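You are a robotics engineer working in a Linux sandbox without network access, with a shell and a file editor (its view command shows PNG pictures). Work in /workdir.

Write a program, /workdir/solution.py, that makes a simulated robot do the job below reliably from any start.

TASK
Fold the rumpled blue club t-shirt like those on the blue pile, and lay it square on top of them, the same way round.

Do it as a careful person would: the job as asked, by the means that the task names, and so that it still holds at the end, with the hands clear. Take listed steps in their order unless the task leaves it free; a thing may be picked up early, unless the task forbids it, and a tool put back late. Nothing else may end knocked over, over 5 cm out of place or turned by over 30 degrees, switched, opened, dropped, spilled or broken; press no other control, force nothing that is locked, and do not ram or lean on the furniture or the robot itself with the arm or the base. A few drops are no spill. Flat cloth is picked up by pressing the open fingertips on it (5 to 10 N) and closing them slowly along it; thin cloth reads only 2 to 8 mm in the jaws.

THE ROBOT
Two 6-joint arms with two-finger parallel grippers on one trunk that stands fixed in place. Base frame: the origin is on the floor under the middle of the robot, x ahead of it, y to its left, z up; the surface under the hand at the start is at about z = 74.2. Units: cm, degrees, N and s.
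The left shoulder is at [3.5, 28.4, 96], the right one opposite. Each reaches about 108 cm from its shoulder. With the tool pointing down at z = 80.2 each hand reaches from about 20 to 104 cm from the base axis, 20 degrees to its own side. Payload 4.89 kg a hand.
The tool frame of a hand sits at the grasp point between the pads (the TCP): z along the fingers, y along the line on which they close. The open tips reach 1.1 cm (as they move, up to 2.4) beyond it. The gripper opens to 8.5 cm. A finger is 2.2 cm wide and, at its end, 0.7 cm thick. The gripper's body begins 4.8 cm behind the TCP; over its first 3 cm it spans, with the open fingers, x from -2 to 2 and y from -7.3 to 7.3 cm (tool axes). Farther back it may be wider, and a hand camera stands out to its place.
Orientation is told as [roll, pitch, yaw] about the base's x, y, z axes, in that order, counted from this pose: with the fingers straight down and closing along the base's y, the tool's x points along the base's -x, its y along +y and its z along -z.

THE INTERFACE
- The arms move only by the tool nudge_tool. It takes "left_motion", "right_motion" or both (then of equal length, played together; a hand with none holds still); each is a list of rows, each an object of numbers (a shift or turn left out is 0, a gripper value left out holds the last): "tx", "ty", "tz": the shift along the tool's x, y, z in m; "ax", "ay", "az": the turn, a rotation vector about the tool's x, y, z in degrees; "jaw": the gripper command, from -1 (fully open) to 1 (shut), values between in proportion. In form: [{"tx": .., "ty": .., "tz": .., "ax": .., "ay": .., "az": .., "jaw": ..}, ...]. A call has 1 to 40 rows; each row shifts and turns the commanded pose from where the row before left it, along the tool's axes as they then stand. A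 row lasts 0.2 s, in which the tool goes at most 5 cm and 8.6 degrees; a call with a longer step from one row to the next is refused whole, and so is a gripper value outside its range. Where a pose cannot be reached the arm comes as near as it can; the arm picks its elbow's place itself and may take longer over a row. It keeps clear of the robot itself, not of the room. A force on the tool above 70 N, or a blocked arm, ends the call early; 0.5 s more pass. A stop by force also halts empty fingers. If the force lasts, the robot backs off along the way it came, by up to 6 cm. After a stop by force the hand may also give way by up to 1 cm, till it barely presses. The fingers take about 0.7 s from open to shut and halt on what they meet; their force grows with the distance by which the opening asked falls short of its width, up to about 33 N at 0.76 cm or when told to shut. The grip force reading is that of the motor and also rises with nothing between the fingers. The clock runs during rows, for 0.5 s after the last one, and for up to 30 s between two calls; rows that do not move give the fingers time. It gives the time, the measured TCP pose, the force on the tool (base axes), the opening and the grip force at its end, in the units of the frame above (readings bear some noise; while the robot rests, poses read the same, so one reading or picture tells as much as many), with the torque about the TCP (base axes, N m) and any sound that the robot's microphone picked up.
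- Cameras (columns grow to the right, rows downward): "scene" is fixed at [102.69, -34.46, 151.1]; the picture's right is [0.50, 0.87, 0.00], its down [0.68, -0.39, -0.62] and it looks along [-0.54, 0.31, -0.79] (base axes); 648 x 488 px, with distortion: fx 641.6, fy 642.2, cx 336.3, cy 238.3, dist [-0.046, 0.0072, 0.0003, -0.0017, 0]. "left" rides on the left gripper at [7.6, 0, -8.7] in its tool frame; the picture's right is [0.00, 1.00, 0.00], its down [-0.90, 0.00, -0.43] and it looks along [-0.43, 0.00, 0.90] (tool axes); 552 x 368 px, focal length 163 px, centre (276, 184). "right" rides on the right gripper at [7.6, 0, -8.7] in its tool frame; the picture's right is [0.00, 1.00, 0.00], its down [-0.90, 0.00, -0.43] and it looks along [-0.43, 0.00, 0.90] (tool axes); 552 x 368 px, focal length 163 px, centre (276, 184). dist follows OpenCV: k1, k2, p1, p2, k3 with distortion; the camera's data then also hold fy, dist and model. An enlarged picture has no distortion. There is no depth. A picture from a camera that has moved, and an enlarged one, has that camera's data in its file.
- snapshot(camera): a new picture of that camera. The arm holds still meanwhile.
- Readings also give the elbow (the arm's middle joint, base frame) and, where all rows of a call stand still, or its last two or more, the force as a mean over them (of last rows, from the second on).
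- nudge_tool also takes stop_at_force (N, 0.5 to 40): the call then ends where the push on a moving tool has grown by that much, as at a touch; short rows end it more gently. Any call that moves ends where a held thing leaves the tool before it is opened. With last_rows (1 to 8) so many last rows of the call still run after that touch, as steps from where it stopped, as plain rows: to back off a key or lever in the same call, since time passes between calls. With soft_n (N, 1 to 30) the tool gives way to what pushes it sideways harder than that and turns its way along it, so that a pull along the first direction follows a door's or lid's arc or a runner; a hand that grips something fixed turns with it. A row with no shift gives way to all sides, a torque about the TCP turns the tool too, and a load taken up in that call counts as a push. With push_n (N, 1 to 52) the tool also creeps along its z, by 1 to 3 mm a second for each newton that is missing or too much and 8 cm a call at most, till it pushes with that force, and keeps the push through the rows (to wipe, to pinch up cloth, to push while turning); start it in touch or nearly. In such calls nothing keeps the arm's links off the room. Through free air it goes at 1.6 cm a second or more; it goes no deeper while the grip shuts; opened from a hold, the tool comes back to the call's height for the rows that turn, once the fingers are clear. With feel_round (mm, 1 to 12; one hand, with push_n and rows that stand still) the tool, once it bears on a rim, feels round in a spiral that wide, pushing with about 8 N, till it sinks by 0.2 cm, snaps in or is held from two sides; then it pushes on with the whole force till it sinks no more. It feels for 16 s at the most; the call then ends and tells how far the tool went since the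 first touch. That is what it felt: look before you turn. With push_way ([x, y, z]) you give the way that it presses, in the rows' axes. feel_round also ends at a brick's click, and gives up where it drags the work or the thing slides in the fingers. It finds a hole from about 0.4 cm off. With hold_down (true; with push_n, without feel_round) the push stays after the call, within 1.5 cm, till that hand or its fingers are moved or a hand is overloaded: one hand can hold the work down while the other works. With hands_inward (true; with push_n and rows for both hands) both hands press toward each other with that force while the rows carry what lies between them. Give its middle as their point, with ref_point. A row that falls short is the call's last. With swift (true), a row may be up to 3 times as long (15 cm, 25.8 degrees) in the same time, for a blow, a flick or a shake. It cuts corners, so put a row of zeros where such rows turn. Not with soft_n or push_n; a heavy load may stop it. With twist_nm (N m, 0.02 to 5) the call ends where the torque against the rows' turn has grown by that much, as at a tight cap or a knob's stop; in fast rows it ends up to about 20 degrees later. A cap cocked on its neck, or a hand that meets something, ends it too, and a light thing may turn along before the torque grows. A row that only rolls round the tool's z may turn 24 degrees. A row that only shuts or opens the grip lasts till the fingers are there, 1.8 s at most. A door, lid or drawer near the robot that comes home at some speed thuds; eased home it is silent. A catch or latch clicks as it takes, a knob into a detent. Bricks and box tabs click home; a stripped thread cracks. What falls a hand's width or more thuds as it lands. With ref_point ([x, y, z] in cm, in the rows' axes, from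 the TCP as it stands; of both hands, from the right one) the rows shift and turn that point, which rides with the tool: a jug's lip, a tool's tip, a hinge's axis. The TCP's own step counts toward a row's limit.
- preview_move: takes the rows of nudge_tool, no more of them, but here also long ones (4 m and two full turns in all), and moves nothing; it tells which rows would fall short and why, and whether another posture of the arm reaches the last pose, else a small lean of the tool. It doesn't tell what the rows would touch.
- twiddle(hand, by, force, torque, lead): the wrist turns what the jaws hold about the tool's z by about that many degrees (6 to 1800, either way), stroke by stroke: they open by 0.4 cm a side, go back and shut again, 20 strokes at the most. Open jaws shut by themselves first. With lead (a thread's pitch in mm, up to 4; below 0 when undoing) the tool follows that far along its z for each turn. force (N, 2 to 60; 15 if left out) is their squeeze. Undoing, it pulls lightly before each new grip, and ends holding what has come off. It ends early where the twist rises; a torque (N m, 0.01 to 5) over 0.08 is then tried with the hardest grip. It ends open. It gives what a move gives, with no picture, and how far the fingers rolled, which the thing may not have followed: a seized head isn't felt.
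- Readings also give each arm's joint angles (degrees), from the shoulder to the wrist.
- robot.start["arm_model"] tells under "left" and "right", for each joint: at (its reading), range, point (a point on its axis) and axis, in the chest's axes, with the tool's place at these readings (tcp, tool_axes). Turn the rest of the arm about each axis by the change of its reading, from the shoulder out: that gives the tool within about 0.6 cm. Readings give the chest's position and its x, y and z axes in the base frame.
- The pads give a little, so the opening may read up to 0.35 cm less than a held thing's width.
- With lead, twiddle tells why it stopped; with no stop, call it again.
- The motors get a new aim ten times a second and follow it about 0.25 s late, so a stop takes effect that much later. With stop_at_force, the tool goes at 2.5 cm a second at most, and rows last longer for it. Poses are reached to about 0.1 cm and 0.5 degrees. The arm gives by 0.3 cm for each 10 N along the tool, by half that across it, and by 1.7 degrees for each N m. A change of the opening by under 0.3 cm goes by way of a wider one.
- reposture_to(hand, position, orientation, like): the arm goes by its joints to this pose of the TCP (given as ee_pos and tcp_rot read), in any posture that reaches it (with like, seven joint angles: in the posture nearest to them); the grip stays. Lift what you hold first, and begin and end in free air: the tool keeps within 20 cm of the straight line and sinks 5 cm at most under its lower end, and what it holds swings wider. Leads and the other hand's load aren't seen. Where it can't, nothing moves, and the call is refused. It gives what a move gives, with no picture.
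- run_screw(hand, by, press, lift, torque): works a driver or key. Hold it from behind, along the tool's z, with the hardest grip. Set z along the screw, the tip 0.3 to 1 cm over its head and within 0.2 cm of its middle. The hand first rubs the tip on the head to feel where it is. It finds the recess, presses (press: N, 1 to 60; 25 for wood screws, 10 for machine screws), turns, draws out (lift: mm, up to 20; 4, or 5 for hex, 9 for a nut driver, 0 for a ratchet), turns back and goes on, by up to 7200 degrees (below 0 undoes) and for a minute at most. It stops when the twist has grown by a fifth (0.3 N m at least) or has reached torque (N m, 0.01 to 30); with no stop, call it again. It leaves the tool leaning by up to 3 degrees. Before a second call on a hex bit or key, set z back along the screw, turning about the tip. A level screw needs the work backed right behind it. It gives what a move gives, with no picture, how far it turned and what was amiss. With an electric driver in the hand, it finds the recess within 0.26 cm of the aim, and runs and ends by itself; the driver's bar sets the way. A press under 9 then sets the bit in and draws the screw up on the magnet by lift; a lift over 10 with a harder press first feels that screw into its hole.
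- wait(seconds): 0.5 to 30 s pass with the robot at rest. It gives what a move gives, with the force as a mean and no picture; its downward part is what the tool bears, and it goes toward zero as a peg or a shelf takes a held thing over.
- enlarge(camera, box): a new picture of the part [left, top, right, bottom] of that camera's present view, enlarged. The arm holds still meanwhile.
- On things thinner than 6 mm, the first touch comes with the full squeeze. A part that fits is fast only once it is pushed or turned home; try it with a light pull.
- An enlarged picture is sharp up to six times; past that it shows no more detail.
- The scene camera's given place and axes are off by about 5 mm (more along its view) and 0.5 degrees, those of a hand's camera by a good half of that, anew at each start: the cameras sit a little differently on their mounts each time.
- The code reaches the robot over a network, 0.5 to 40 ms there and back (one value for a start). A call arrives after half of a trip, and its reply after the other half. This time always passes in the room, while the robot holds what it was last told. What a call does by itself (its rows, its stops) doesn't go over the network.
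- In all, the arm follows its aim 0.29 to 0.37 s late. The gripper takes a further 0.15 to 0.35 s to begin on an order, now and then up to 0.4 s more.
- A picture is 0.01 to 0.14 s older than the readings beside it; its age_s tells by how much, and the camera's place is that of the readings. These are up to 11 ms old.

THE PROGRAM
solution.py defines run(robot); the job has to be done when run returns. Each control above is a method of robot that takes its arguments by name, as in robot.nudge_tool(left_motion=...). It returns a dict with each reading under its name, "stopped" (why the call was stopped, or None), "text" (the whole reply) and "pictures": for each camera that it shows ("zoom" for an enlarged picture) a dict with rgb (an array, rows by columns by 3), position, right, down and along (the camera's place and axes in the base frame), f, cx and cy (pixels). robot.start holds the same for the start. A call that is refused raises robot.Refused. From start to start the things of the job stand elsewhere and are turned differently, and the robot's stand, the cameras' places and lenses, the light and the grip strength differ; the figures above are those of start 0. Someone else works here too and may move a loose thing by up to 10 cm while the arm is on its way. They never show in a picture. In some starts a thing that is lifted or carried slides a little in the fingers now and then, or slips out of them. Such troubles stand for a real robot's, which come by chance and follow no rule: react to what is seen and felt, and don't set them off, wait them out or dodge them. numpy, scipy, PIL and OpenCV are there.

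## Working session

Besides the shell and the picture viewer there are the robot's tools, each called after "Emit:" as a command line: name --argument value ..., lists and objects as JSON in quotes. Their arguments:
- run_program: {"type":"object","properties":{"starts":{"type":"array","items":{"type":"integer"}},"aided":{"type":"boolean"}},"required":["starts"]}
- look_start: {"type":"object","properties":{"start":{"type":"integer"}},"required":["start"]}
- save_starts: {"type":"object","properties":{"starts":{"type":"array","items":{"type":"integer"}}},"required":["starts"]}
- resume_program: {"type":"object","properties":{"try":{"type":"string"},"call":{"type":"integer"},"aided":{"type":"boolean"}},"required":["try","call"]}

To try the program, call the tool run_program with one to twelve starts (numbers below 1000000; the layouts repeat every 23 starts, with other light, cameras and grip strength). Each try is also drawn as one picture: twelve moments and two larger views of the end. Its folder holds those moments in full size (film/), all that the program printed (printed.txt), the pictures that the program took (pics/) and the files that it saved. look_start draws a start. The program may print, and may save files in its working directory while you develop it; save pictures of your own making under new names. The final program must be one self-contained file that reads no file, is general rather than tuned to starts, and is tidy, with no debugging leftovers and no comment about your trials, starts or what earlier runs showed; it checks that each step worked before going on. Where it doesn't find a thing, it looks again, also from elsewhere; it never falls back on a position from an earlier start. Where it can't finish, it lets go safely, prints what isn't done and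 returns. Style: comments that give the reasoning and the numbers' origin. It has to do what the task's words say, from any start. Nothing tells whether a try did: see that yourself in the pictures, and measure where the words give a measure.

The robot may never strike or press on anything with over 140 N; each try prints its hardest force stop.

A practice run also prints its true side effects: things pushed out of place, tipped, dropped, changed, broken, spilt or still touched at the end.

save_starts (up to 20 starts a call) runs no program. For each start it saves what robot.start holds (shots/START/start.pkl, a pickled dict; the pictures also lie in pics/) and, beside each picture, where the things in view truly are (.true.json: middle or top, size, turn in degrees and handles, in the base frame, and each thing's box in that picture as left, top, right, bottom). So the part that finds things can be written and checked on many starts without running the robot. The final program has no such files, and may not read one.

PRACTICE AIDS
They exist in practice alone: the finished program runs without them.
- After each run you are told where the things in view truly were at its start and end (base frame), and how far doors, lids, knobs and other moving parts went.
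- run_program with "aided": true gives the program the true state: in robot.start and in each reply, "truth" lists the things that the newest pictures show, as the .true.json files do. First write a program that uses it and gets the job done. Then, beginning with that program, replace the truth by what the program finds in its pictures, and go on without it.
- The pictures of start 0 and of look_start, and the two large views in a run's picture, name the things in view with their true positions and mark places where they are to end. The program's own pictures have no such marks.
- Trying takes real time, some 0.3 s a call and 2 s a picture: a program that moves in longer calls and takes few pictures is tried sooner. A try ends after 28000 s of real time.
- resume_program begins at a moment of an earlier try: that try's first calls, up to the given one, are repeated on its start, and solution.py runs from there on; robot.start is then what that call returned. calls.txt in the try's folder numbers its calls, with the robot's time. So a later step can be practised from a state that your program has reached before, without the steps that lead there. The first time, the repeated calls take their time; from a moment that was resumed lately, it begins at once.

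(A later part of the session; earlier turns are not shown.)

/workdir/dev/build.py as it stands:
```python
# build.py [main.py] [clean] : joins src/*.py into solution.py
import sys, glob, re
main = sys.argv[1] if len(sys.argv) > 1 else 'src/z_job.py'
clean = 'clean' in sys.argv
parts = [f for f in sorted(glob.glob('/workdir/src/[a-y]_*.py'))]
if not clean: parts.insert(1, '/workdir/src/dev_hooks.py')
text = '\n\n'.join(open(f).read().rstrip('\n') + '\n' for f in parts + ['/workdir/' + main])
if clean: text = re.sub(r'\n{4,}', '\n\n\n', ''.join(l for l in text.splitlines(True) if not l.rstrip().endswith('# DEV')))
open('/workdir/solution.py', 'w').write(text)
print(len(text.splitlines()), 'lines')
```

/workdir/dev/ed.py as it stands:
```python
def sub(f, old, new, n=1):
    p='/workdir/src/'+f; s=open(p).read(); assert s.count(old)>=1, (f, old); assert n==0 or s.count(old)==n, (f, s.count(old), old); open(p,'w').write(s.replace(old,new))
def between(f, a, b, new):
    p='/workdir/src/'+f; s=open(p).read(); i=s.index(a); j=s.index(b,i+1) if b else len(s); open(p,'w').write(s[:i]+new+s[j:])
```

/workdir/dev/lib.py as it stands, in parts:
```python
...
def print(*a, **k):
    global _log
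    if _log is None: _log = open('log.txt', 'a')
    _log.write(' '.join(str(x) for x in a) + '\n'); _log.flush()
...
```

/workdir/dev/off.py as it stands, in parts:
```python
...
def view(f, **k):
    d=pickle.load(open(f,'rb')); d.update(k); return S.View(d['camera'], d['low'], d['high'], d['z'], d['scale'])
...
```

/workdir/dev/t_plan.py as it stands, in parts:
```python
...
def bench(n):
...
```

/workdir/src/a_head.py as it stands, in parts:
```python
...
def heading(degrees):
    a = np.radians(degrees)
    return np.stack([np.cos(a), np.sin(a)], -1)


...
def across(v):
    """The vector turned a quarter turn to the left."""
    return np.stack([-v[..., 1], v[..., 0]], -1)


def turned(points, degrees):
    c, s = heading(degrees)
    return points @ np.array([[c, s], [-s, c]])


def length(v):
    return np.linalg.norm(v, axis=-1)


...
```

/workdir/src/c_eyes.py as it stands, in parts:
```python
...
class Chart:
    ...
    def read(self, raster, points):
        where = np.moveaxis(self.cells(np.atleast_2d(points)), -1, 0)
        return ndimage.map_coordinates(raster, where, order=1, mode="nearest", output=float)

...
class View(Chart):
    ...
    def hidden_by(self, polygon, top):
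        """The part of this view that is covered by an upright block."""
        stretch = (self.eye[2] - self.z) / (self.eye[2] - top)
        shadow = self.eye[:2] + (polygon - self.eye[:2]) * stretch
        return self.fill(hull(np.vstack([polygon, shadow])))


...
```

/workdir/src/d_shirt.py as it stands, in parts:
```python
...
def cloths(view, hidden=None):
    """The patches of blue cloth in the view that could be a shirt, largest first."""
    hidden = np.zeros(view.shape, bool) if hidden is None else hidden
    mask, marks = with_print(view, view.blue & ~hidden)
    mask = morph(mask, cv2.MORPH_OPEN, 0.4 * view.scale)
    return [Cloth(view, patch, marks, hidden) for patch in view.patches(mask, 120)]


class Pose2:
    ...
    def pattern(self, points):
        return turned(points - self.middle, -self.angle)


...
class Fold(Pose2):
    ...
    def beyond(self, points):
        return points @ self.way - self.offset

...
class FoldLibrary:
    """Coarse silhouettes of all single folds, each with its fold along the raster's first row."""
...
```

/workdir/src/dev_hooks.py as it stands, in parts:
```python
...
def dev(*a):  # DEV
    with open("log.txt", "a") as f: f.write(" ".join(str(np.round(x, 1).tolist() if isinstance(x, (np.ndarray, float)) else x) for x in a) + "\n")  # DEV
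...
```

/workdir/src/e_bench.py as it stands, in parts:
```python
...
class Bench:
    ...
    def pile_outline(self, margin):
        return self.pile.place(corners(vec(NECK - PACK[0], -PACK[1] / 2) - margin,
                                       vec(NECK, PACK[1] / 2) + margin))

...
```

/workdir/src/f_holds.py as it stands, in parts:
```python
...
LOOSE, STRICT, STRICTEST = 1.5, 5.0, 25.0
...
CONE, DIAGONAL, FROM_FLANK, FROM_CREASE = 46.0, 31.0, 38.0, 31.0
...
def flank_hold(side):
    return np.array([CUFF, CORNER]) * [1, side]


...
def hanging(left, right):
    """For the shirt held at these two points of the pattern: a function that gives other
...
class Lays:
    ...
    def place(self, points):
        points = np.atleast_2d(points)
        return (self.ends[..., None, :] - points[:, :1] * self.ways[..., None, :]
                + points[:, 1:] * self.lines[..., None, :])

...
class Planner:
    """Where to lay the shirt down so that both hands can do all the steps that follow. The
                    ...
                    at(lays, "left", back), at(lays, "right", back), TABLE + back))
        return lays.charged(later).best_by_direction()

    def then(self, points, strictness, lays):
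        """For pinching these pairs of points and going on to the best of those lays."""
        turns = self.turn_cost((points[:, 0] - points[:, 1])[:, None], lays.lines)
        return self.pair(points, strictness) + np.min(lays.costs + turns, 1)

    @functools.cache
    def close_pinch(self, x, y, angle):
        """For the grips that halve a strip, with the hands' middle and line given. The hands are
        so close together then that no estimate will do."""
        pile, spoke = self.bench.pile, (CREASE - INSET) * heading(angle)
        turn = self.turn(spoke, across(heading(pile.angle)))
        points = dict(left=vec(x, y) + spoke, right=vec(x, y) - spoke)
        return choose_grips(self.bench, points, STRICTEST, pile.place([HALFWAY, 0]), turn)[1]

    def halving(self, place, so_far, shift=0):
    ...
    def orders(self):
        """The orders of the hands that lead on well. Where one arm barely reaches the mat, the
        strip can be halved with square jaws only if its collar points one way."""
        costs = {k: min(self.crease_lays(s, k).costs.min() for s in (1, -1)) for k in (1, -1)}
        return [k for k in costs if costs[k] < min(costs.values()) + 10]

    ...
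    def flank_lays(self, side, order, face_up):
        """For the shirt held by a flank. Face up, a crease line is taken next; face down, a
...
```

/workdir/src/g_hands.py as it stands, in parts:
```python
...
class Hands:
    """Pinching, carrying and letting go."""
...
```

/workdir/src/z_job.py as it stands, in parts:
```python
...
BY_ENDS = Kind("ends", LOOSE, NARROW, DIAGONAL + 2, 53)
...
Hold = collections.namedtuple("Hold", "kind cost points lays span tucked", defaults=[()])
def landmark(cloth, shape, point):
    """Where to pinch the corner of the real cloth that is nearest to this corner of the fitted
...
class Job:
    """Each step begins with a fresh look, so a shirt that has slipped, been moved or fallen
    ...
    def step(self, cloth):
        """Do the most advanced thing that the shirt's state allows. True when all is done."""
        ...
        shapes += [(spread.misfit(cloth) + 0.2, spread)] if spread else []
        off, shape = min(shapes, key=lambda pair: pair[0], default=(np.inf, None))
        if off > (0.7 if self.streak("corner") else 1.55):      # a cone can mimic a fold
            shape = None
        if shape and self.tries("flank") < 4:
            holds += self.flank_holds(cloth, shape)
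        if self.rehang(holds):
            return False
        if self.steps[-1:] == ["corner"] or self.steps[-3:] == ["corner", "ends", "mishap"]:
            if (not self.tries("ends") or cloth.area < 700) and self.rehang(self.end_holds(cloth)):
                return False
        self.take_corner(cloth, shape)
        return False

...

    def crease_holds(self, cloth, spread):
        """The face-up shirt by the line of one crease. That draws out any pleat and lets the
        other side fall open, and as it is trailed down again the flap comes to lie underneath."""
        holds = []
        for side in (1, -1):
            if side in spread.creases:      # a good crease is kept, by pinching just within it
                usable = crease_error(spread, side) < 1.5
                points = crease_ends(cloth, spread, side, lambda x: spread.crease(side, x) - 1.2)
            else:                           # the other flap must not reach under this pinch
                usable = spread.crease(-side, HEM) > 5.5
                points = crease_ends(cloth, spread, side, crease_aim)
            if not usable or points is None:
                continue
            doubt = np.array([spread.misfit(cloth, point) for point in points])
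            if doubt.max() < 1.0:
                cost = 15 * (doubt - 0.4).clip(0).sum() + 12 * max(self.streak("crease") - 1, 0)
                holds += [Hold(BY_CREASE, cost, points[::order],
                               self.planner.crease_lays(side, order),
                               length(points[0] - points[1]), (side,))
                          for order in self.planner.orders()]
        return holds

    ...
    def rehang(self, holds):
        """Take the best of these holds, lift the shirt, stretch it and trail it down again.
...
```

View /workdir/dev/m.png

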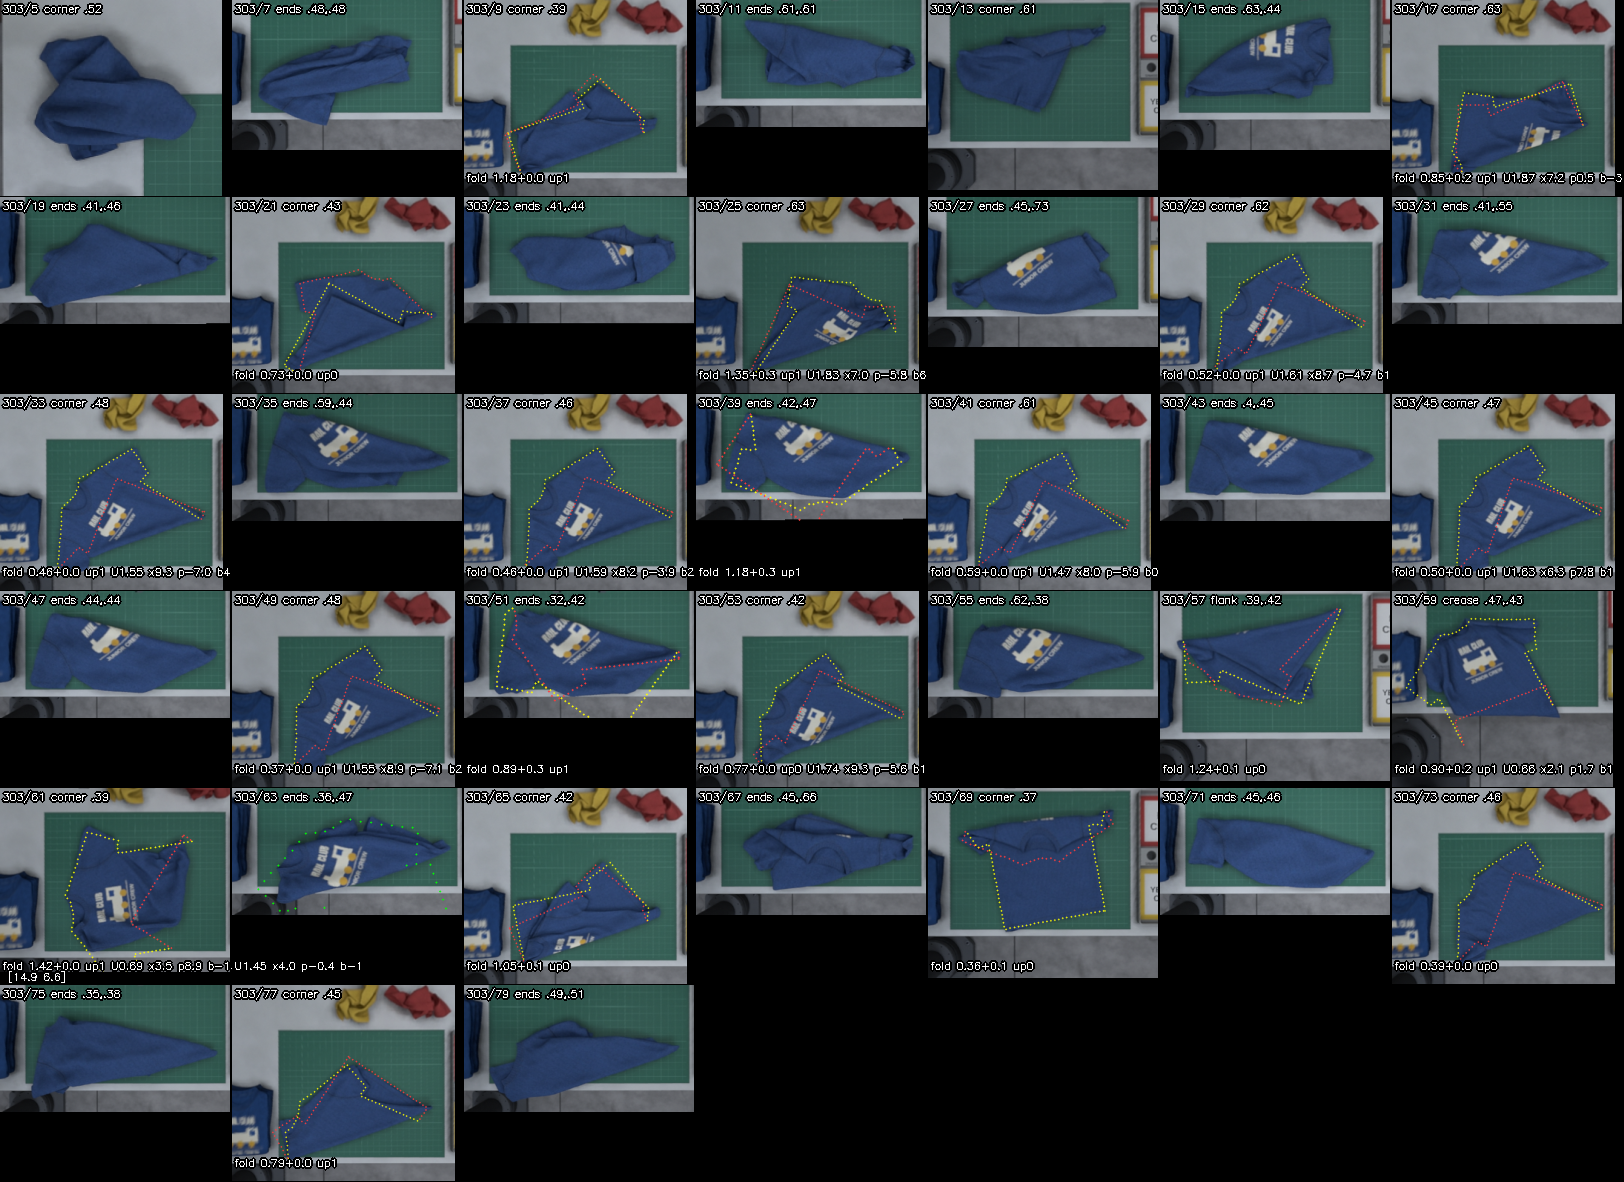

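```bash
cd /workdir && cat dev/t_plan.py; cat dev/t_map.py; cat dev/fake.py
```

```text
import sys; sys.path.insert(0,'/workdir/dev')
from off import *
import col, time, itertools
def bench(n):
    class R: start=pickle.load(open(f'/workdir/shots/{n}/start.pkl','rb'))
    O,Rm,h=col.frame(n); rig=S.Rig(R); rig.set_frame(O,S.bearing(Rm[:,0]))
    b=S.Bench.__new__(S.Bench); b.rig=rig; b.far=S.vec(42.6,-55.7); b.mat=S.corners(S.vec(0,-55.7),S.vec(42.6,0)); b.pile=S.Pose2(0,[2.45,10.1])
    c=(np.array(h['centre'][:2])-O)@Rm; b.chart=S.Chart(S.vec(-35,-110),S.vec(92,62),1)
    heap=c+S.heading(np.arange(0,360,30))*[10,13]
    b.room=np.minimum(b.chart.outside(b.chart.fill(b.mat))-1.5,b.chart.outside(b.chart.fill(heap))-2)
    for a in rig.arms.values(): a.ground=b.ground
    return b
def show(n,L):
    k=np.argmin(L.costs); return f'{n} {L.costs[k]:.1f}@{L.ends[k].round().astype(int).tolist()}>{S.bearing(L.ways[k]):.0f}'
if __name__=='__main__':
  for n in map(int,sys.argv[1:]):
    P=S.Planner(bench(n)); t=time.time(); so=list(itertools.product((1,-1),repeat=2))
    print(n,'crease',' '.join(show(f'{s},{k}',P.crease_lays(s,k)) for s,k in so),f'{time.time()-t:.1f}s')
    print('  up',' '.join(show(f'{s},{k}',P.flank_lays(s,k,True)) for s,k in so),f'{time.time()-t:.1f}s')
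    print('  down',' '.join(show(f'{s},{k}',P.flank_lays(s,k,False)) for s,k in so),f'{time.time()-t:.1f}s')
    print('  ends',' '.join(show(s,P.ends_lays(s)) for s in (1,-1)),' '.join(show(h,P.cone_lays(h)) for h in S.HANDS),f'{time.time()-t:.1f}s',flush=True)
import sys; sys.path.insert(0,'/workdir/dev')
from t_plan import *
for n in map(int,sys.argv[1:]):
    b=bench(n); P=S.Planner(b); print('layout',n,{h:a.root.round(1) for h,a in b.rig.arms.items()},'left',round(P.left))
    for ang in (180,165,195,0):
        print(' angle',ang,'  u=',*[f'{u:5d}' for u in range(4,24,2)])
        for v in range(0,-16,-2):
            print(f'   v={v:4d}     ',*[f'{min(P.close_pinch(u,v,ang),99):5.1f}' for u in range(4,24,2)])
# offline stand-in: kinematics + ideal cloth.  python3 dev/fake.py starts...
import sys, os, pickle, shutil, importlib.util, traceback, time, json, numpy as np, cv2
os.chdir('/workdir'); sys.path.insert(0,'/workdir/dev')
from scipy.spatial.transform import Rotation as Rot
import lib, col
HALF=np.array([(20.5,0),(20.9,3),(22,5.3),(18.2,12.3),(12.5,23),(3.8,19.2),(4.6,15.5),(-22,15.5)]); POLY=np.vstack([HALF,HALF[::-1]*[1,-1]])
g=np.stack(np.meshgrid(np.arange(-22,22,.2),np.arange(-23,23,.2)),-1).reshape(-1,2)
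P=g[np.array([cv2.pointPolygonTest(np.float32(POLY),tuple(p),False)>0 for p in g])]
INK=((abs(P[:,1])<5.6)&(P[:,0]>.2)&(P[:,0]<8.2))|((abs(P[:,1])<4.8)&(P[:,0]>11.3)&(P[:,0]<12.5))
ac=lambda v:np.array([-v[1],v[0]]); un=lambda v:v/np.linalg.norm(v)
class Fake:
    class Refused(Exception): pass
    def __init__(s,n):
        s.start=pickle.load(open(f'/workdir/shots/{n%23}/start.pkl','rb')); os.chdir('/workdir'); s.O,s.R,h=col.frame(n%23); s.rng=np.random.default_rng(n)
        s.p={h:np.array(s.start[h+'_ee_pos']) for h in ('left','right')}; s.Q={h:lib.rot(s.start[h+'_tcp_rot']) for h in s.p}
        s.w={h:8.5 for h in s.p}; s.held={}; s.t=0; s.notes=[]; s.trace=[]
        c=np.array(h['centre'][:2]); a=[(22,5.3),(22,-5.3),(12.5,23),(12.5,-23)][n//23%4]
        s.cone(np.array(a),c+s.R@[10,8],un(s.R@[10,8.]),.5); s.mingap=99
    def cone(s,a,end,way,k=1):
        d=P-a; r=np.linalg.norm(d,axis=1); an=np.arctan2(d[:,1],d[:,0])-np.arctan2(*-a[::-1])
        s.W=end-k*.95*(r-1.5)[:,None]*way+((1.5+r*.19)*np.sin(5*an))[:,None]*ac(way); s.L=r/60; s.F=np.zeros(len(P),bool)
    def tip(s,h): return s.p[h]+2.4*s.Q[h][:,2]
    def reading(s,stopped=None):
        r=dict(time_s=s.t,stopped=stopped,text='')
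        for h in s.p: r.update({h+'_ee_pos':s.p[h].round(2),h+'_tcp_rot':Rot.from_matrix(s.Q[h]@lib.R0).as_euler('xyz',degrees=True),h+'_wrist_force':np.array([0,0,6. if s.tip(h)[2]<74.5 else 0]),h+'_grip_width':s.w[h] if s.w[h]>0 else .4*(h in s.held),h+'_grasp_force':0})
        return r
    def note(s,t):
        if t not in s.notes: s.notes.append(t)
    def nudge_tool(s,left_motion=None,right_motion=None,stop_at_force=None,**k):
        M={h:m for h,m in (('left',left_motion),('right',right_motion)) if m}; assert len({len(m) for m in M.values()})==1 and all(len(m)<=40 for m in M.values())
        for i in range(len(list(M.values())[0])):
            s.t+=.2; opened=[]
            for h,m in M.items():
                r=m[i]; t=np.array([r[k] for k in ('tx','ty','tz')])*100; a=np.array([r[k] for k in ('ax','ay','az')])
                assert np.linalg.norm(t)<=5 and np.linalg.norm(a)<=8.6,(t,a)
                p=s.p[h]+s.Q[h]@t; Q=s.Q[h]@Rot.from_rotvec(a,degrees=True).as_matrix(); q=lib.ik(h,p,Q)
                if q is None or q[6]>81.5 or q[6]<16 or abs(q[5])>175 or not 12<q[4]<168 or not -95<q[1]<112 or not -66<(q[3]+66)%360-66<273: s.note(f'IK {h} t{s.t:.0f} {None if q is None else q.round()}')
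                s.p[h],s.Q[h]=p,Q
                if 'jaw' in r:
                    w=(1-r['jaw'])*4.25
                    if w<.01 and s.w[h]>=.01:
                        d=np.linalg.norm(s.W-s.tip(h)[:2],axis=1); n=np.flatnonzero(d<1.2)
                        if len(n): n=n[s.L[n]>s.L[n].max()-.2]; j=n[np.argmin(d[n])]; s.held[h]=(P[j],s.F[j],s.tip(h)); s.trace=[]
                    if w>1 and h in s.held: opened.append(h)
                    s.w[h]=w if w>=.01 else 0
            if s.held: s.trace.append(np.mean([s.tip(h) for h in s.held],0))
            if opened: s.drop()
            import solution as S
            rig=S._rig; rig_r=rig.reading; rig.reading=s.reading(); ps=[rig.measured(h) for h in s.p]; g=rig.gap(*ps)[0]; s.mingap=min(s.mingap,g); rig.reading=rig_r
            if g<1.0: open('log.txt','a').write(f'GAP {g:.1f} t{s.t:.1f} {ps[0].round()} {ps[1].round()}\n')
            if stop_at_force and len(s.held)==2:
                D=np.linalg.norm(s.held['left'][0]-s.held['right'][0]); v=s.tip('left')-s.tip('right'); e=np.linalg.norm(v)-D-.5
                if e>0: s.p['left']-=un(v)*e/2; s.p['right']+=un(v)*e/2; s.t+=.5; return s.reading('force')
        s.t+=.5; return s.reading()
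    def drop(s):
        T=np.array(s.trace); way=un(T[-1,:2]-T[max(0,len(T)-5),:2]+1e-6); H=s.held; s.held={}
        if len(H)==1:
            (a,f,p0),=H.values()
            if T[-1,2]>78.5:
                d=(P[:,0]-a[0]); s.W=T[-1,:2]-(abs(d)-1)[:,None]*way-np.clip(P[:,1],-9.3,9.3)[:,None]*ac(way); s.L=(d>0)*1.; s.F=d>0; s.note(f'STACK {a.round(1)} {f}'); return
            return s.cone(a,T[-1,:2],way)
        (a,f,pa),(b,_,pb)=H['left'],H['right']; l,r=s.tip('left')[:2],s.tip('right')[:2]; e=un(l-r); n=ac(e)*np.sign(ac(e)@way)
        if np.linalg.norm(l-r)<20:
            if T[:,2].max()<74.2+12: s.W=s.W+(l+r-pa[:2]-pb[:2])/2; s.note('DRAW'); return
            d=P[:,0]-(a[0]+b[0])/2; y=np.where(abs(P[:,1])>9.3,np.sign(P[:,1])*18.6-P[:,1],P[:,1]); s.W=(l+r)/2-(abs(d)-1)[:,None]*n+y[:,None]*e; s.F=(d>0)&(abs(P[:,1])<9.3); s.L=s.F*1.; s.note(f'STACK {a.round(1)} {b.round(1)} {f}'); return
        if T[:,2].max()<74.2+22:
            e0=un((pa-pb)[:2]); n0=ac(e0)*np.sign(ac(e0)@way); d=s.W-(pa+pb)[:2]/2; t=d@n0; s.L=np.where(t>0,-s.L-1,s.L+1); s.F=s.F^(t>0)
            s.W=(l+r)/2+(d@e0)[:,None]*e-(abs(t)+0.5)[:,None]*n; return
        e0=un(a-b); d=P-(a+b)/2; t=d@ac(e0); s.W=(l+r)/2+(d@e0)[:,None]*e-abs(t)[:,None]*n
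        s.F=(t>0)==(ac(e)@-n>0); s.L=(s.F==f)*1.
    def snapshot(s,camera): return {}
    def enlarge(s,camera,box):
        if camera=='scene': return {}
        assert 0<=box[0]<box[2]<=552 and 0<=box[1]<box[3]<=368,box
        c=lib.hand_cam(s.p[camera],s.Q[camera]); k=min(552/(box[2]-box[0]),368/(box[3]-box[1])); c.update(f=c['f']*k,cx=276-((box[0]+box[2])/2-276)*k,cy=184-((box[1]+box[3])/2-184)*k)
        X,Y=np.meshgrid((np.arange(552)+.5-c['cx'])/c['f'],(np.arange(368)+.5-c['cy'])/c['f']); ray=c['along']+X[...,None]*c['right']+Y[...,None]*c['down']
        hit=lambda z:((c['position']+ray*((z-c['position'][2])/np.minimum(ray[...,2:],-1e-3)))[...,:2]-s.O)@s.R
        u,v=np.moveaxis(hit(74.2),-1,0); im=np.full((368,552,3),90,np.uint8); im[(u>-2.5)&(v<24.6)]=200; im[(u>0)&(u<42.6)&(v<0)&(v>-55.7)]=(70,120,108)
        def paint(W,L,F,ink,z):
            tex=np.zeros((600,700,3),np.uint8); o=np.argsort(L); ij=np.clip(np.int32((W[o]+[20,80])*5),0,[598,698]); lay=np.full((600,700),-9.,np.float32)
            for lv in np.unique(np.round(L)):
                m=np.round(L[o])==lv; a=np.zeros((600,700),np.uint8); a[ij[m,0],ij[m,1]]=1; a=cv2.morphologyEx(a,cv2.MORPH_CLOSE,np.ones((5,5))); tex[cv2.dilate(a,np.ones((3,3)))>0]=(25,35,60); tex[a>0]=(50,72,120)
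                m&=(F&ink)[o]; a=a*0; a[ij[m,0],ij[m,1]]=1; tex[cv2.morphologyEx(a,cv2.MORPH_CLOSE,np.ones((3,3)))>0]=210
            q=np.float32((hit(z)+[20,80])*5-.5); t=cv2.remap(tex,q[...,1],q[...,0],cv2.INTER_NEAREST); im[t.any(-1)]=t[t.any(-1)]
        top=any(n.startswith('STACK') for n in s.notes)
        if not top: paint((s.W-s.O)@s.R,s.L,s.F,INK,74.6)
        m=(abs(P[:,1])<9.4)&(P[:,0]>-.9); paint(P[m]+[2.45,10.1],np.zeros(m.sum()),np.ones(m.sum(),bool),INK[m],77.8)
        if top: paint((s.W-s.O)@s.R,s.L,s.F,INK,79.5)
        c['rgb']=im; return dict(pictures=dict(zoom=c))
if __name__=='__main__':
  for n in map(int,sys.argv[1:]):
    f=Fake(n); d=f'/workdir/runs/fake_start{n}'; shutil.rmtree(d,ignore_errors=True); os.makedirs(d); os.chdir(d)
    sp=importlib.util.spec_from_file_location('solution','/workdir/solution.py'); S=importlib.util.module_from_spec(sp); sys.modules['solution']=S; sp.loader.exec_module(S)
    init=S.Rig.__init__
    def hook(self,r): init(self,r); S._rig=self
    S.Rig.__init__=hook; t=time.time()
    try: S.run(f)
    except Exception: traceback.print_exc()
    steps=[(l.split()[1] if l[0]=='S' else l.strip()[:40]) for l in open('log.txt') if l.startswith(('STEP','MISHAP'))]
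    print(n,f'{f.t:.0f}s cpu{time.time()-t:.0f} gap{f.mingap:.0f}',' '.join(steps),f.notes[:4],flush=True)
```

```bash
cd /workdir && python3 dev/all.py 024 230 7 303:81-150 321:5-40; awk '/^STATE (57|69) /,/^STEP/' runs/024_start303/log.txt | grep -E "STEP|STATE|option" | cut -c1-200; python3 dev/t_plan.py 4 22 2
```

```text
STATE 57 A759 P1
STATE 57 A759 P1 fold 1.24+0.1 up0
  option flank [[18.5, -8.0], [11.3, -37.9]] own 25.0 lay 43.1 [24.0, -21.0] 10.0 turn 23.6 estimate 5.6 strain 17.1
  option flank [[18.5, -8.0], [11.3, -37.9]] own 25.0 lay 46.4 [18.0, -22.5] 0.0 turn 13.6 estimate 5.6 strain 15.9
STEP flank left [18.7, -8.7, 74.9, 106.4, 11.3, -38.4] right [11.3, -37.9, 74.2, -103.6, -0.0, -0.0]
STATE 69 A1059 P1 D1.27 x3.5 p14.8 b32 
STATE 69 A1059 P1 fold 0.36+0.1 up0
  option flank [[27.5, -4.6], [0.8, -18.3]] own 25.0 lay 43.1 [24.0, -21.0] 10.0 turn 72.8 estimate 14.2 strain inf
  option flank [[27.5, -4.6], [0.8, -18.3]] own 25.0 lay 46.4 [18.0, -22.5] 0.0 turn 62.8 estimate 14.2 strain inf
  option flank [[33.4, -47.7], [6.4, -45.2]] own 25.0 lay 54.1 [6.0, -27.0] -160.0 turn 115.5 estimate 15.0 strain inf
  option flank [[33.4, -47.7], [6.4, -45.2]] own 25.0 lay 54.4 [4.5, -31.5] -150.0 turn 125.5 estimate 15.0 strain inf
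  option flank [[27.5, -4.6], [0.8, -18.3]] own 28.0 lay 80.9 [9.0, -28.5] -150.0 turn 92.8 estimate 14.2 strain inf
  option flank [[27.5, -4.6], [0.8, -18.3]] own 28.0 lay 83.2 [6.0, -27.0] -160.0 turn 82.8 estimate 14.2 strain inf
  option flank [[33.4, -47.7], [6.4, -45.2]] own 28.0 lay 83.8 [24.0, -19.5] 10.0 turn 105.5 estimate 15.0 strain inf
  option flank [[33.4, -47.7], [6.4, -45.2]] own 28.0 lay 90.0 [19.5, -22.5] 0.0 turn 95.5 estimate 15.0 strain inf
STEP corner right [6.4, -45.2, 74.2, -60.0, 0.0, -0.0]
4 crease 1,1 33.7@[2, -22]>180 1,-1 50.7@[27, -22]>20 -1,1 23.1@[21, -24]>0 -1,-1 56.6@[6, -26]>-170 4.7s
  up 1,1 48.5@[10, -28]>-150 1,-1 410.0@[24, -15]>10 -1,1 39.9@[24, -21]>10 -1,-1 574.5@[6, -30]>-140 4.9s
  down 1,1 77.4@[24, -21]>10 1,-1 424.6@[3, -20]>-170 -1,1 71.1@[9, -28]>-150 -1,-1 287.2@[34, -18]>10 5.1s
  ends 1 9.4@[33, -24]>10 -1 5.8@[9, -28]>-160 left 45.2@[45, 15]>40 right 0.7@[6, -3]>100 5.5s
22 crease 1,1 33.7@[2, -22]>180 1,-1 50.7@[27, -22]>20 -1,1 23.1@[21, -24]>0 -1,-1 56.6@[6, -26]>-170 4.0s
  up 1,1 48.5@[10, -28]>-150 1,-1 410.3@[24, -15]>10 -1,1 40.0@[24, -21]>10 -1,-1 574.9@[6, -30]>-140 4.2s
  down 1,1 77.5@[24, -21]>10 1,-1 425.4@[3, -20]>-170 -1,1 71.1@[9, -28]>-150 -1,-1 287.5@[34, -18]>10 4.3s
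  ends 1 9.4@[33, -24]>10 -1 5.8@[9, -28]>-160 left 50.0@[45, 16]>40 right 0.7@[6, -3]>100 4.7s
2 crease 1,1 27.5@[6, -26]>-170 1,-1 36.5@[27, -22]>20 -1,1 17.5@[20, -27]>0 -1,-1 42.3@[6, -26]>-170 7.0s
  up 1,1 33.2@[4, -33]>-150 1,-1 292.0@[24, -15]>10 -1,1 26.1@[27, -21]>10 -1,-1 375.0@[8, -32]>-130 7.2s
  down 1,1 54.4@[27, -21]>10 1,-1 259.7@[0, -18]>180 -1,1 53.9@[10, -30]>-150 -1,-1 194.9@[34, -18]>10 7.5s
  ends 1 7.5@[28, -27]>10 -1 4.8@[9, -28]>-160 left 35.5@[46, 15]>40 right 0.4@[6, -3]>100 7.8s
```

View /workdir/dev/m.png

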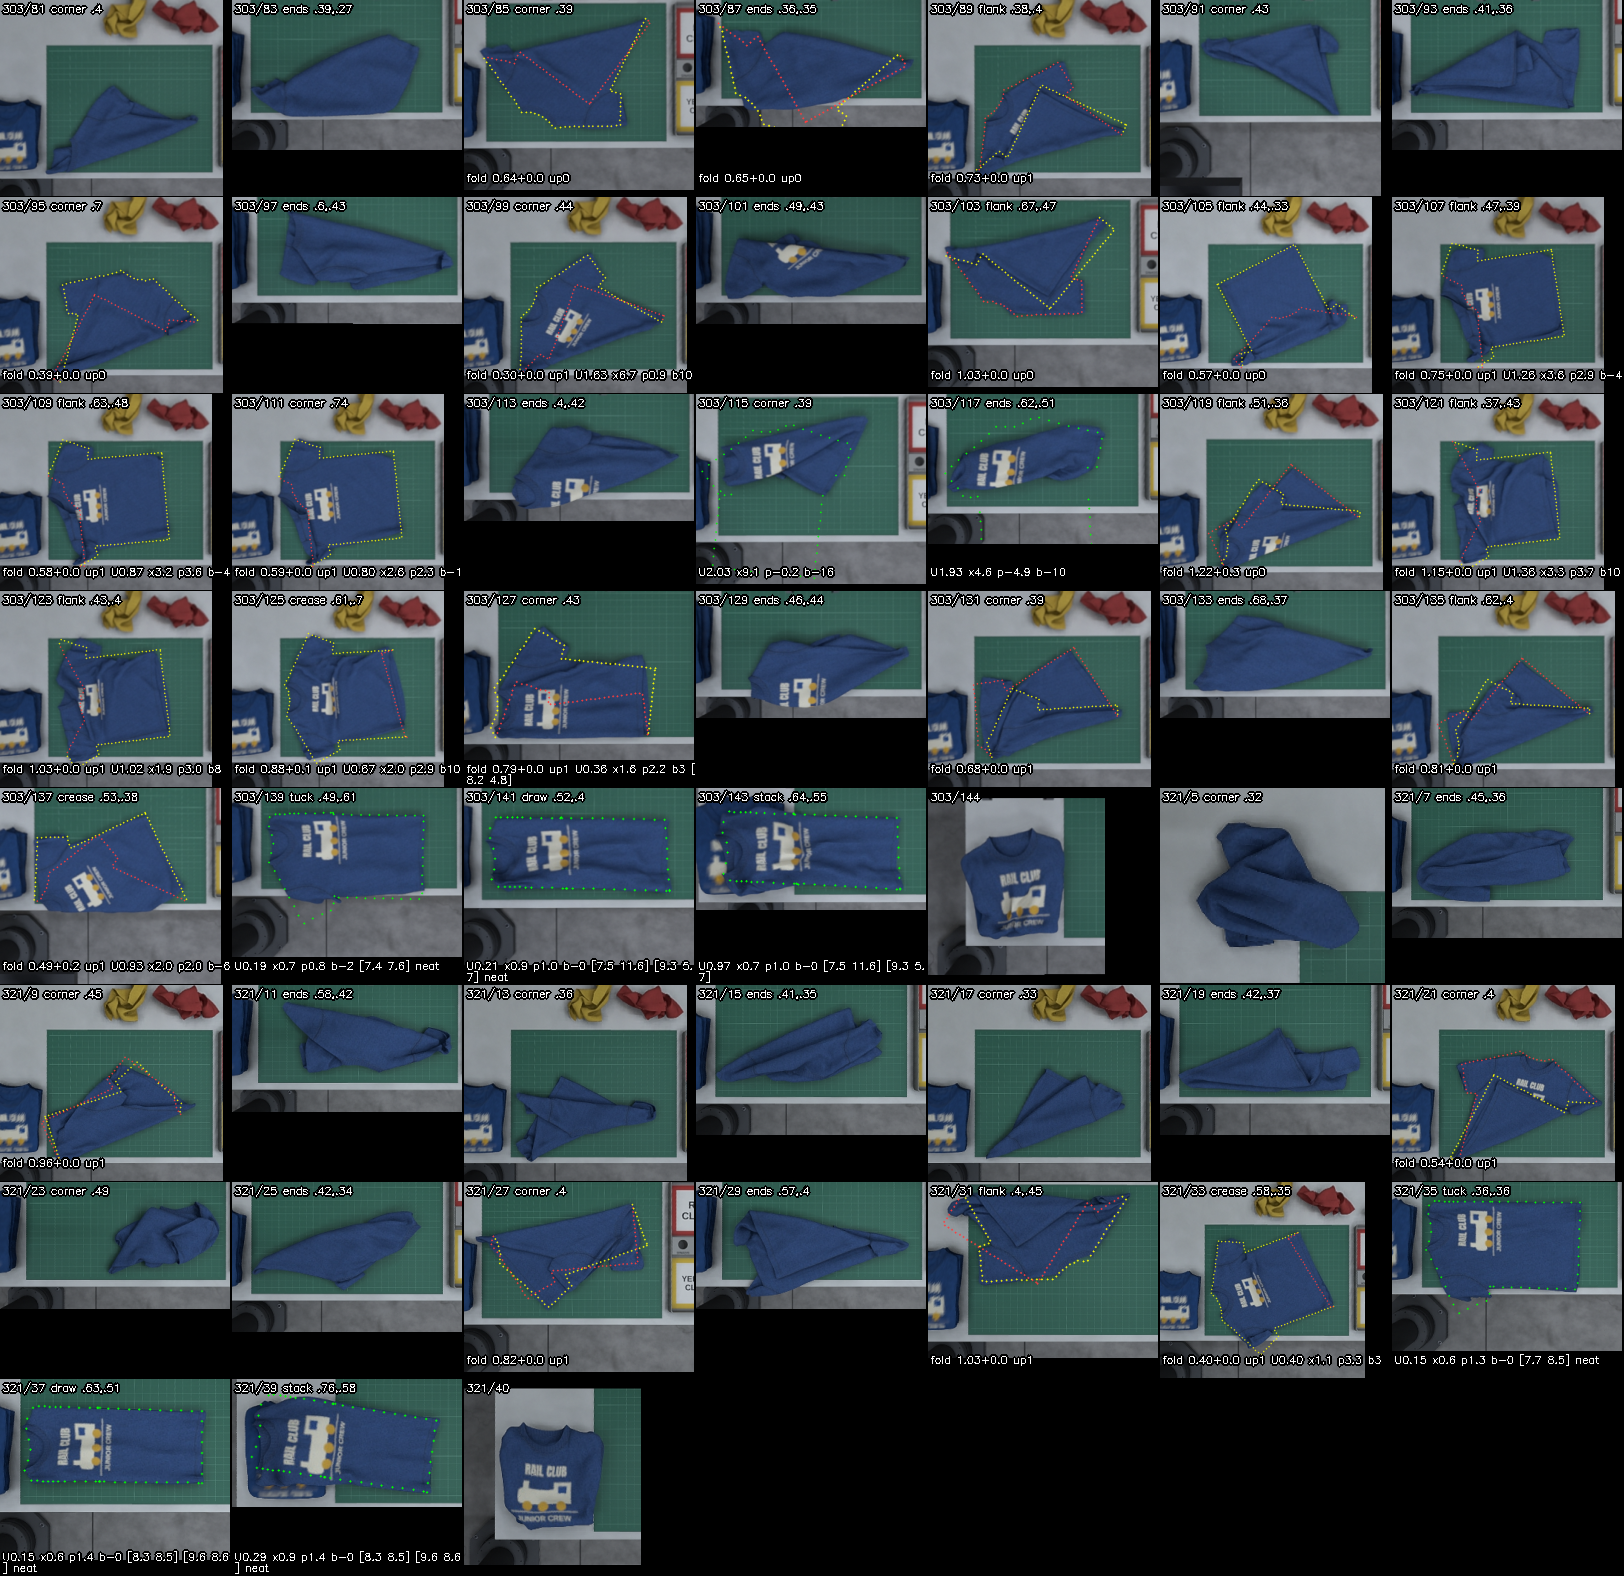

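```bash
cd /workdir && cat > /tmp/e1.py <<'EOF'
import sys; sys.path.insert(0,'/workdir/dev')
from ed import *
sub('src/f_holds.py','''    @functools.cache
    def cone_lays(self, hand):''','''    def turning_lays(self, ends, outline, flank, side):
        """For a folded shirt that is held by these ends and turned over, after which this flank
        is taken. All points are given from the middle of the cloth."""
        hang, sense = hanging(*ends)
        half = length(ends[0] - ends[1]) / 2

        def later(lays):
            nexts = {k: self.flank_lays(side, k, True) for k in self.orders()}
            return np.min([self.then(lays.place(hang(flank[::k])), LOOSE, nexts[k])
                           - nexts[k].costs.min() for k in nexts], 0)

        return self.lays(dict(left=half, right=-half), -sense, hang(outline), DIAGONAL, later)

    @functools.cache
    def cone_lays(self, hand):''')
sub('src/z_job.py','''    def crease_holds(self, cloth, spread):''','''    def turning_holds(self, cloth, fold):
        """By both ends of its fold, to turn the shirt over where that bares a hidden flank."""
        line = across(turned(fold.way, fold.angle))
        line *= np.sign(line @ heading(self.planner.left))
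        tips = sorted((point for _, point, _ in cloth.tips()), key=lambda point: -point @ line)
        ends, middle = np.array([tips[0], tips[-1]]), cloth.points.mean(0)
        holds = []
        for side in (1, -1):
            points, overlaps = zip(*(landmark(cloth, fold, point) for point in flank_hold(side)))
            if set(overlaps) == {0, 2} and fold.beyond(fold.pattern(ends)).min() > -6:
                lays = self.planner.turning_lays(ends - middle, cloth.edge[::5] - middle,
                                                 points - middle, side if fold.face_up else -side)
                dev("  turning", side, ends, lays.costs.min())  # DEV
                if lays.costs.min() < 30:
                    holds.append(Hold(BY_ENDS, 0, ends, lays, length(ends[0] - ends[1])))
        return holds

    def crease_holds(self, cloth, spread):''')
sub('src/z_job.py','''        if self.steps[-1:] == ["corner"] or self.steps[-3:]''','''        if isinstance(shape, Fold) and self.steps[-2:] == ["corner", "ends"]:
            if self.rehang(self.turning_holds(cloth, shape)):
                return False
        if self.steps[-1:] == ["corner"] or self.steps[-3:]''')
EOF
python3 /tmp/e1.py && python3 dev/build.py && cat dev/off.py | head -30
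cat > dev/t_turn.py <<'EOF'
import sys; sys.path.insert(0,'/workdir/dev')
from t_plan import *
lib=S.FoldLibrary(); PL={}
class Go(Exception): pass
LOG=[]
S.dev=lambda *a: LOG.append(" ".join(str(np.round(x, 1).tolist() if isinstance(x, (np.ndarray, float)) else x) for x in a))
S.dev_state=lambda *a:None
for run in sys.argv[1:]:
  for d in sorted(glob.glob(f'runs/{run}_start*'),key=lambda d:int(d.split('start')[1])):
    s=int(d.split('start')[1])
    L=[l for l in open(d+'/log.txt').read().split('\n') if l.startswith(('STEP','STATE','MISHAP'))]
    for i,l in enumerate(L[:-1]):
        if l.startswith('STEP ends') and L[i+1].startswith('STATE'):
            old=next((m for m in L[i+1:] if m.startswith('STEP')),'x x').split()[1]
            if old!='corner': continue
            if s%23 not in PL: PL[s%23]=S.Planner(bench(s%23))
            P=PL[s%23]
            n=int(L[i+1].split()[1]); v=view(f'{d}/v{n:02d}.pkl'); b=P.bench
            c=S.cloths(v,v.hidden_by(b.pile_outline(1.0),S.PILE_TOP)|(v.points()[...,0]<.3-S.RIM))[0]
            j=S.Job.__new__(S.Job); j.bench=b; j.planner=P; j.rig=b.rig; j.hands=S.Hands(b.rig); j.library=lib; j.steps=['corner','ends']; j.tucked=(); j.chance=np.random.default_rng(0)
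            out=[]; LOG.clear()
            def begin(name,grips,o,ol): out.append(name); raise Go
            j.begin=begin; t=time.time()
            try: j.step(c)
            except Go: pass
            print(run,s,f'L{s%23}',n,old,'->',out,f'{time.time()-t:.0f}s',flush=True)
            for m in LOG:
                if 'turning' in m or 'option ends' in m: print('      ',m)
EOF
(python3 dev/t_turn.py 024 > /tmp/a.txt 2>&1 &  python3 dev/t_turn.py 023 022 021 > /tmp/b.txt 2>&1; wait); cat /tmp/a.txt /tmp/b.txt | cut -c1-170
```

```text
024 301 L2 9 corner -> ['corner'] 9s
024 303 L4 9 corner -> ['corner'] 5s
024 303 L4 13 corner -> ['corner'] 0s
024 303 L4 17 corner -> ['corner'] 0s
024 303 L4 21 corner -> ['corner'] 0s
024 303 L4 25 corner -> ['corner'] 0s
024 303 L4 29 corner -> ['corner'] 1s
024 303 L4 33 corner -> ['corner'] 0s
024 303 L4 37 corner -> ['corner'] 0s
024 303 L4 41 corner -> ['corner'] 0s
024 303 L4 45 corner -> ['corner'] 0s
024 303 L4 49 corner -> ['corner'] 0s
024 303 L4 53 corner -> ['corner'] 0s
024 303 L4 65 corner -> ['corner'] 0s
024 303 L4 69 corner -> ['corner'] 0s
024 303 L4 73 corner -> ['corner'] 0s
024 303 L4 77 corner -> ['corner'] 0s
024 303 L4 81 corner -> ['corner'] 0s
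024 303 L4 85 corner -> ['corner'] 0s
024 303 L4 95 corner -> ['corner'] 0s
024 303 L4 99 corner -> ['corner'] 0s
024 303 L4 115 corner -> ['corner'] 0s
024 303 L4 131 corner -> ['flank'] 0s
024 304 L5 22 corner -> ['corner'] 16s
024 305 L6 9 corner -> ['corner'] 12s
024 321 L22 9 corner -> ['corner'] 6s
024 321 L22 13 corner -> ['corner'] 0s
024 321 L22 17 corner -> ['corner'] 0s
024 321 L22 21 corner -> ['corner'] 0s
024 321 L22 27 corner -> ['corner'] 0s
024 326 L4 9 corner -> ['corner'] 0s
024 344 L22 9 corner -> ['corner'] 0s
023 257 L4 19 corner -> ['corner'] 5s
023 259 L6 9 corner -> ['corner'] 11s
023 259 L6 13 corner -> ['corner'] 1s
023 262 L9 25 corner -> ['corner'] 23s
023 278 L2 19 corner -> ['corner'] 9s
023 278 L2 23 corner -> ['corner'] 0s
023 278 L2 47 corner -> ['corner'] 1s
023 280 L4 9 corner -> ['corner'] 1s
023 280 L4 13 corner -> ['corner'] 0s
023 280 L4 43 corner -> ['corner'] 0s
023 280 L4 55 corner -> ['corner'] 0s
023 298 L22 44 corner -> ['corner'] 5s
023 298 L22 48 corner -> ['corner'] 1s
023 298 L22 53 corner -> ['corner'] 0s
023 298 L22 116 corner -> ['corner'] 0s
023 298 L22 120 corner -> ['corner'] 0s
022 222 L15 10 corner -> ['corner'] 20s
022 222 L15 14 corner -> ['corner'] 0s
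022 222 L15 18 corner -> ['corner'] 0s
022 222 L15 22 corner -> ['corner'] 0s
022 224 L17 16 corner -> ['corner'] 22s
022 224 L17 26 corner -> ['corner'] 0s
022 232 L2 17 corner -> ['corner'] 0s
021 207 L0 21 corner -> ['corner'] 20s
021 211 L4 19 corner -> ['corner'] 0s
021 213 L6 9 corner -> ['corner'] 0s
021 216 L9 10 corner -> ['corner'] 0s
021 217 L10 27 corner -> ['corner'] 24s
021 217 L10 49 corner -> ['corner'] 0sTraceback (most recent call last):
  File "/tmp/e1.py", line 3, in <module>
    sub('src/f_holds.py','''    @functools.cache
    ~~~^^^^^^^^^^^^^^^^^^^^^^^^^^^^^^^^^^^^^^^^^
        def cone_lays(self, hand):''','''    def turning_lays(self, ends, outline, flank, side):
        ^^^^^^^^^^^^^^^^^^^^^^^^^^^^^^^^^^^^^^^^^^^^^^^^^^^^^^^^^^^^^^^^^^^^^^^^^^^^^^^^^^^^^^^^
    ...<12 lines>...
        @functools.cache
        ^^^^^^^^^^^^^^^^
        def cone_lays(self, hand):''')
        ^^^^^^^^^^^^^^^^^^^^^^^^^^^^^^
  File "/workdir/dev/ed.py", line 2, in sub
    p='/workdir/src/'+f; s=open(p).read(); assert s.count(old)>=1, (f, old); assert n==0 or s.count(old)==n, (f, s.count(old), old); open(p,'w').write(s.replace(old,new))
                           ~~~~^^^
FileNotFoundError: [Errno 2] No such file or directory: '/workdir/src/src/f_holds.py'
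```

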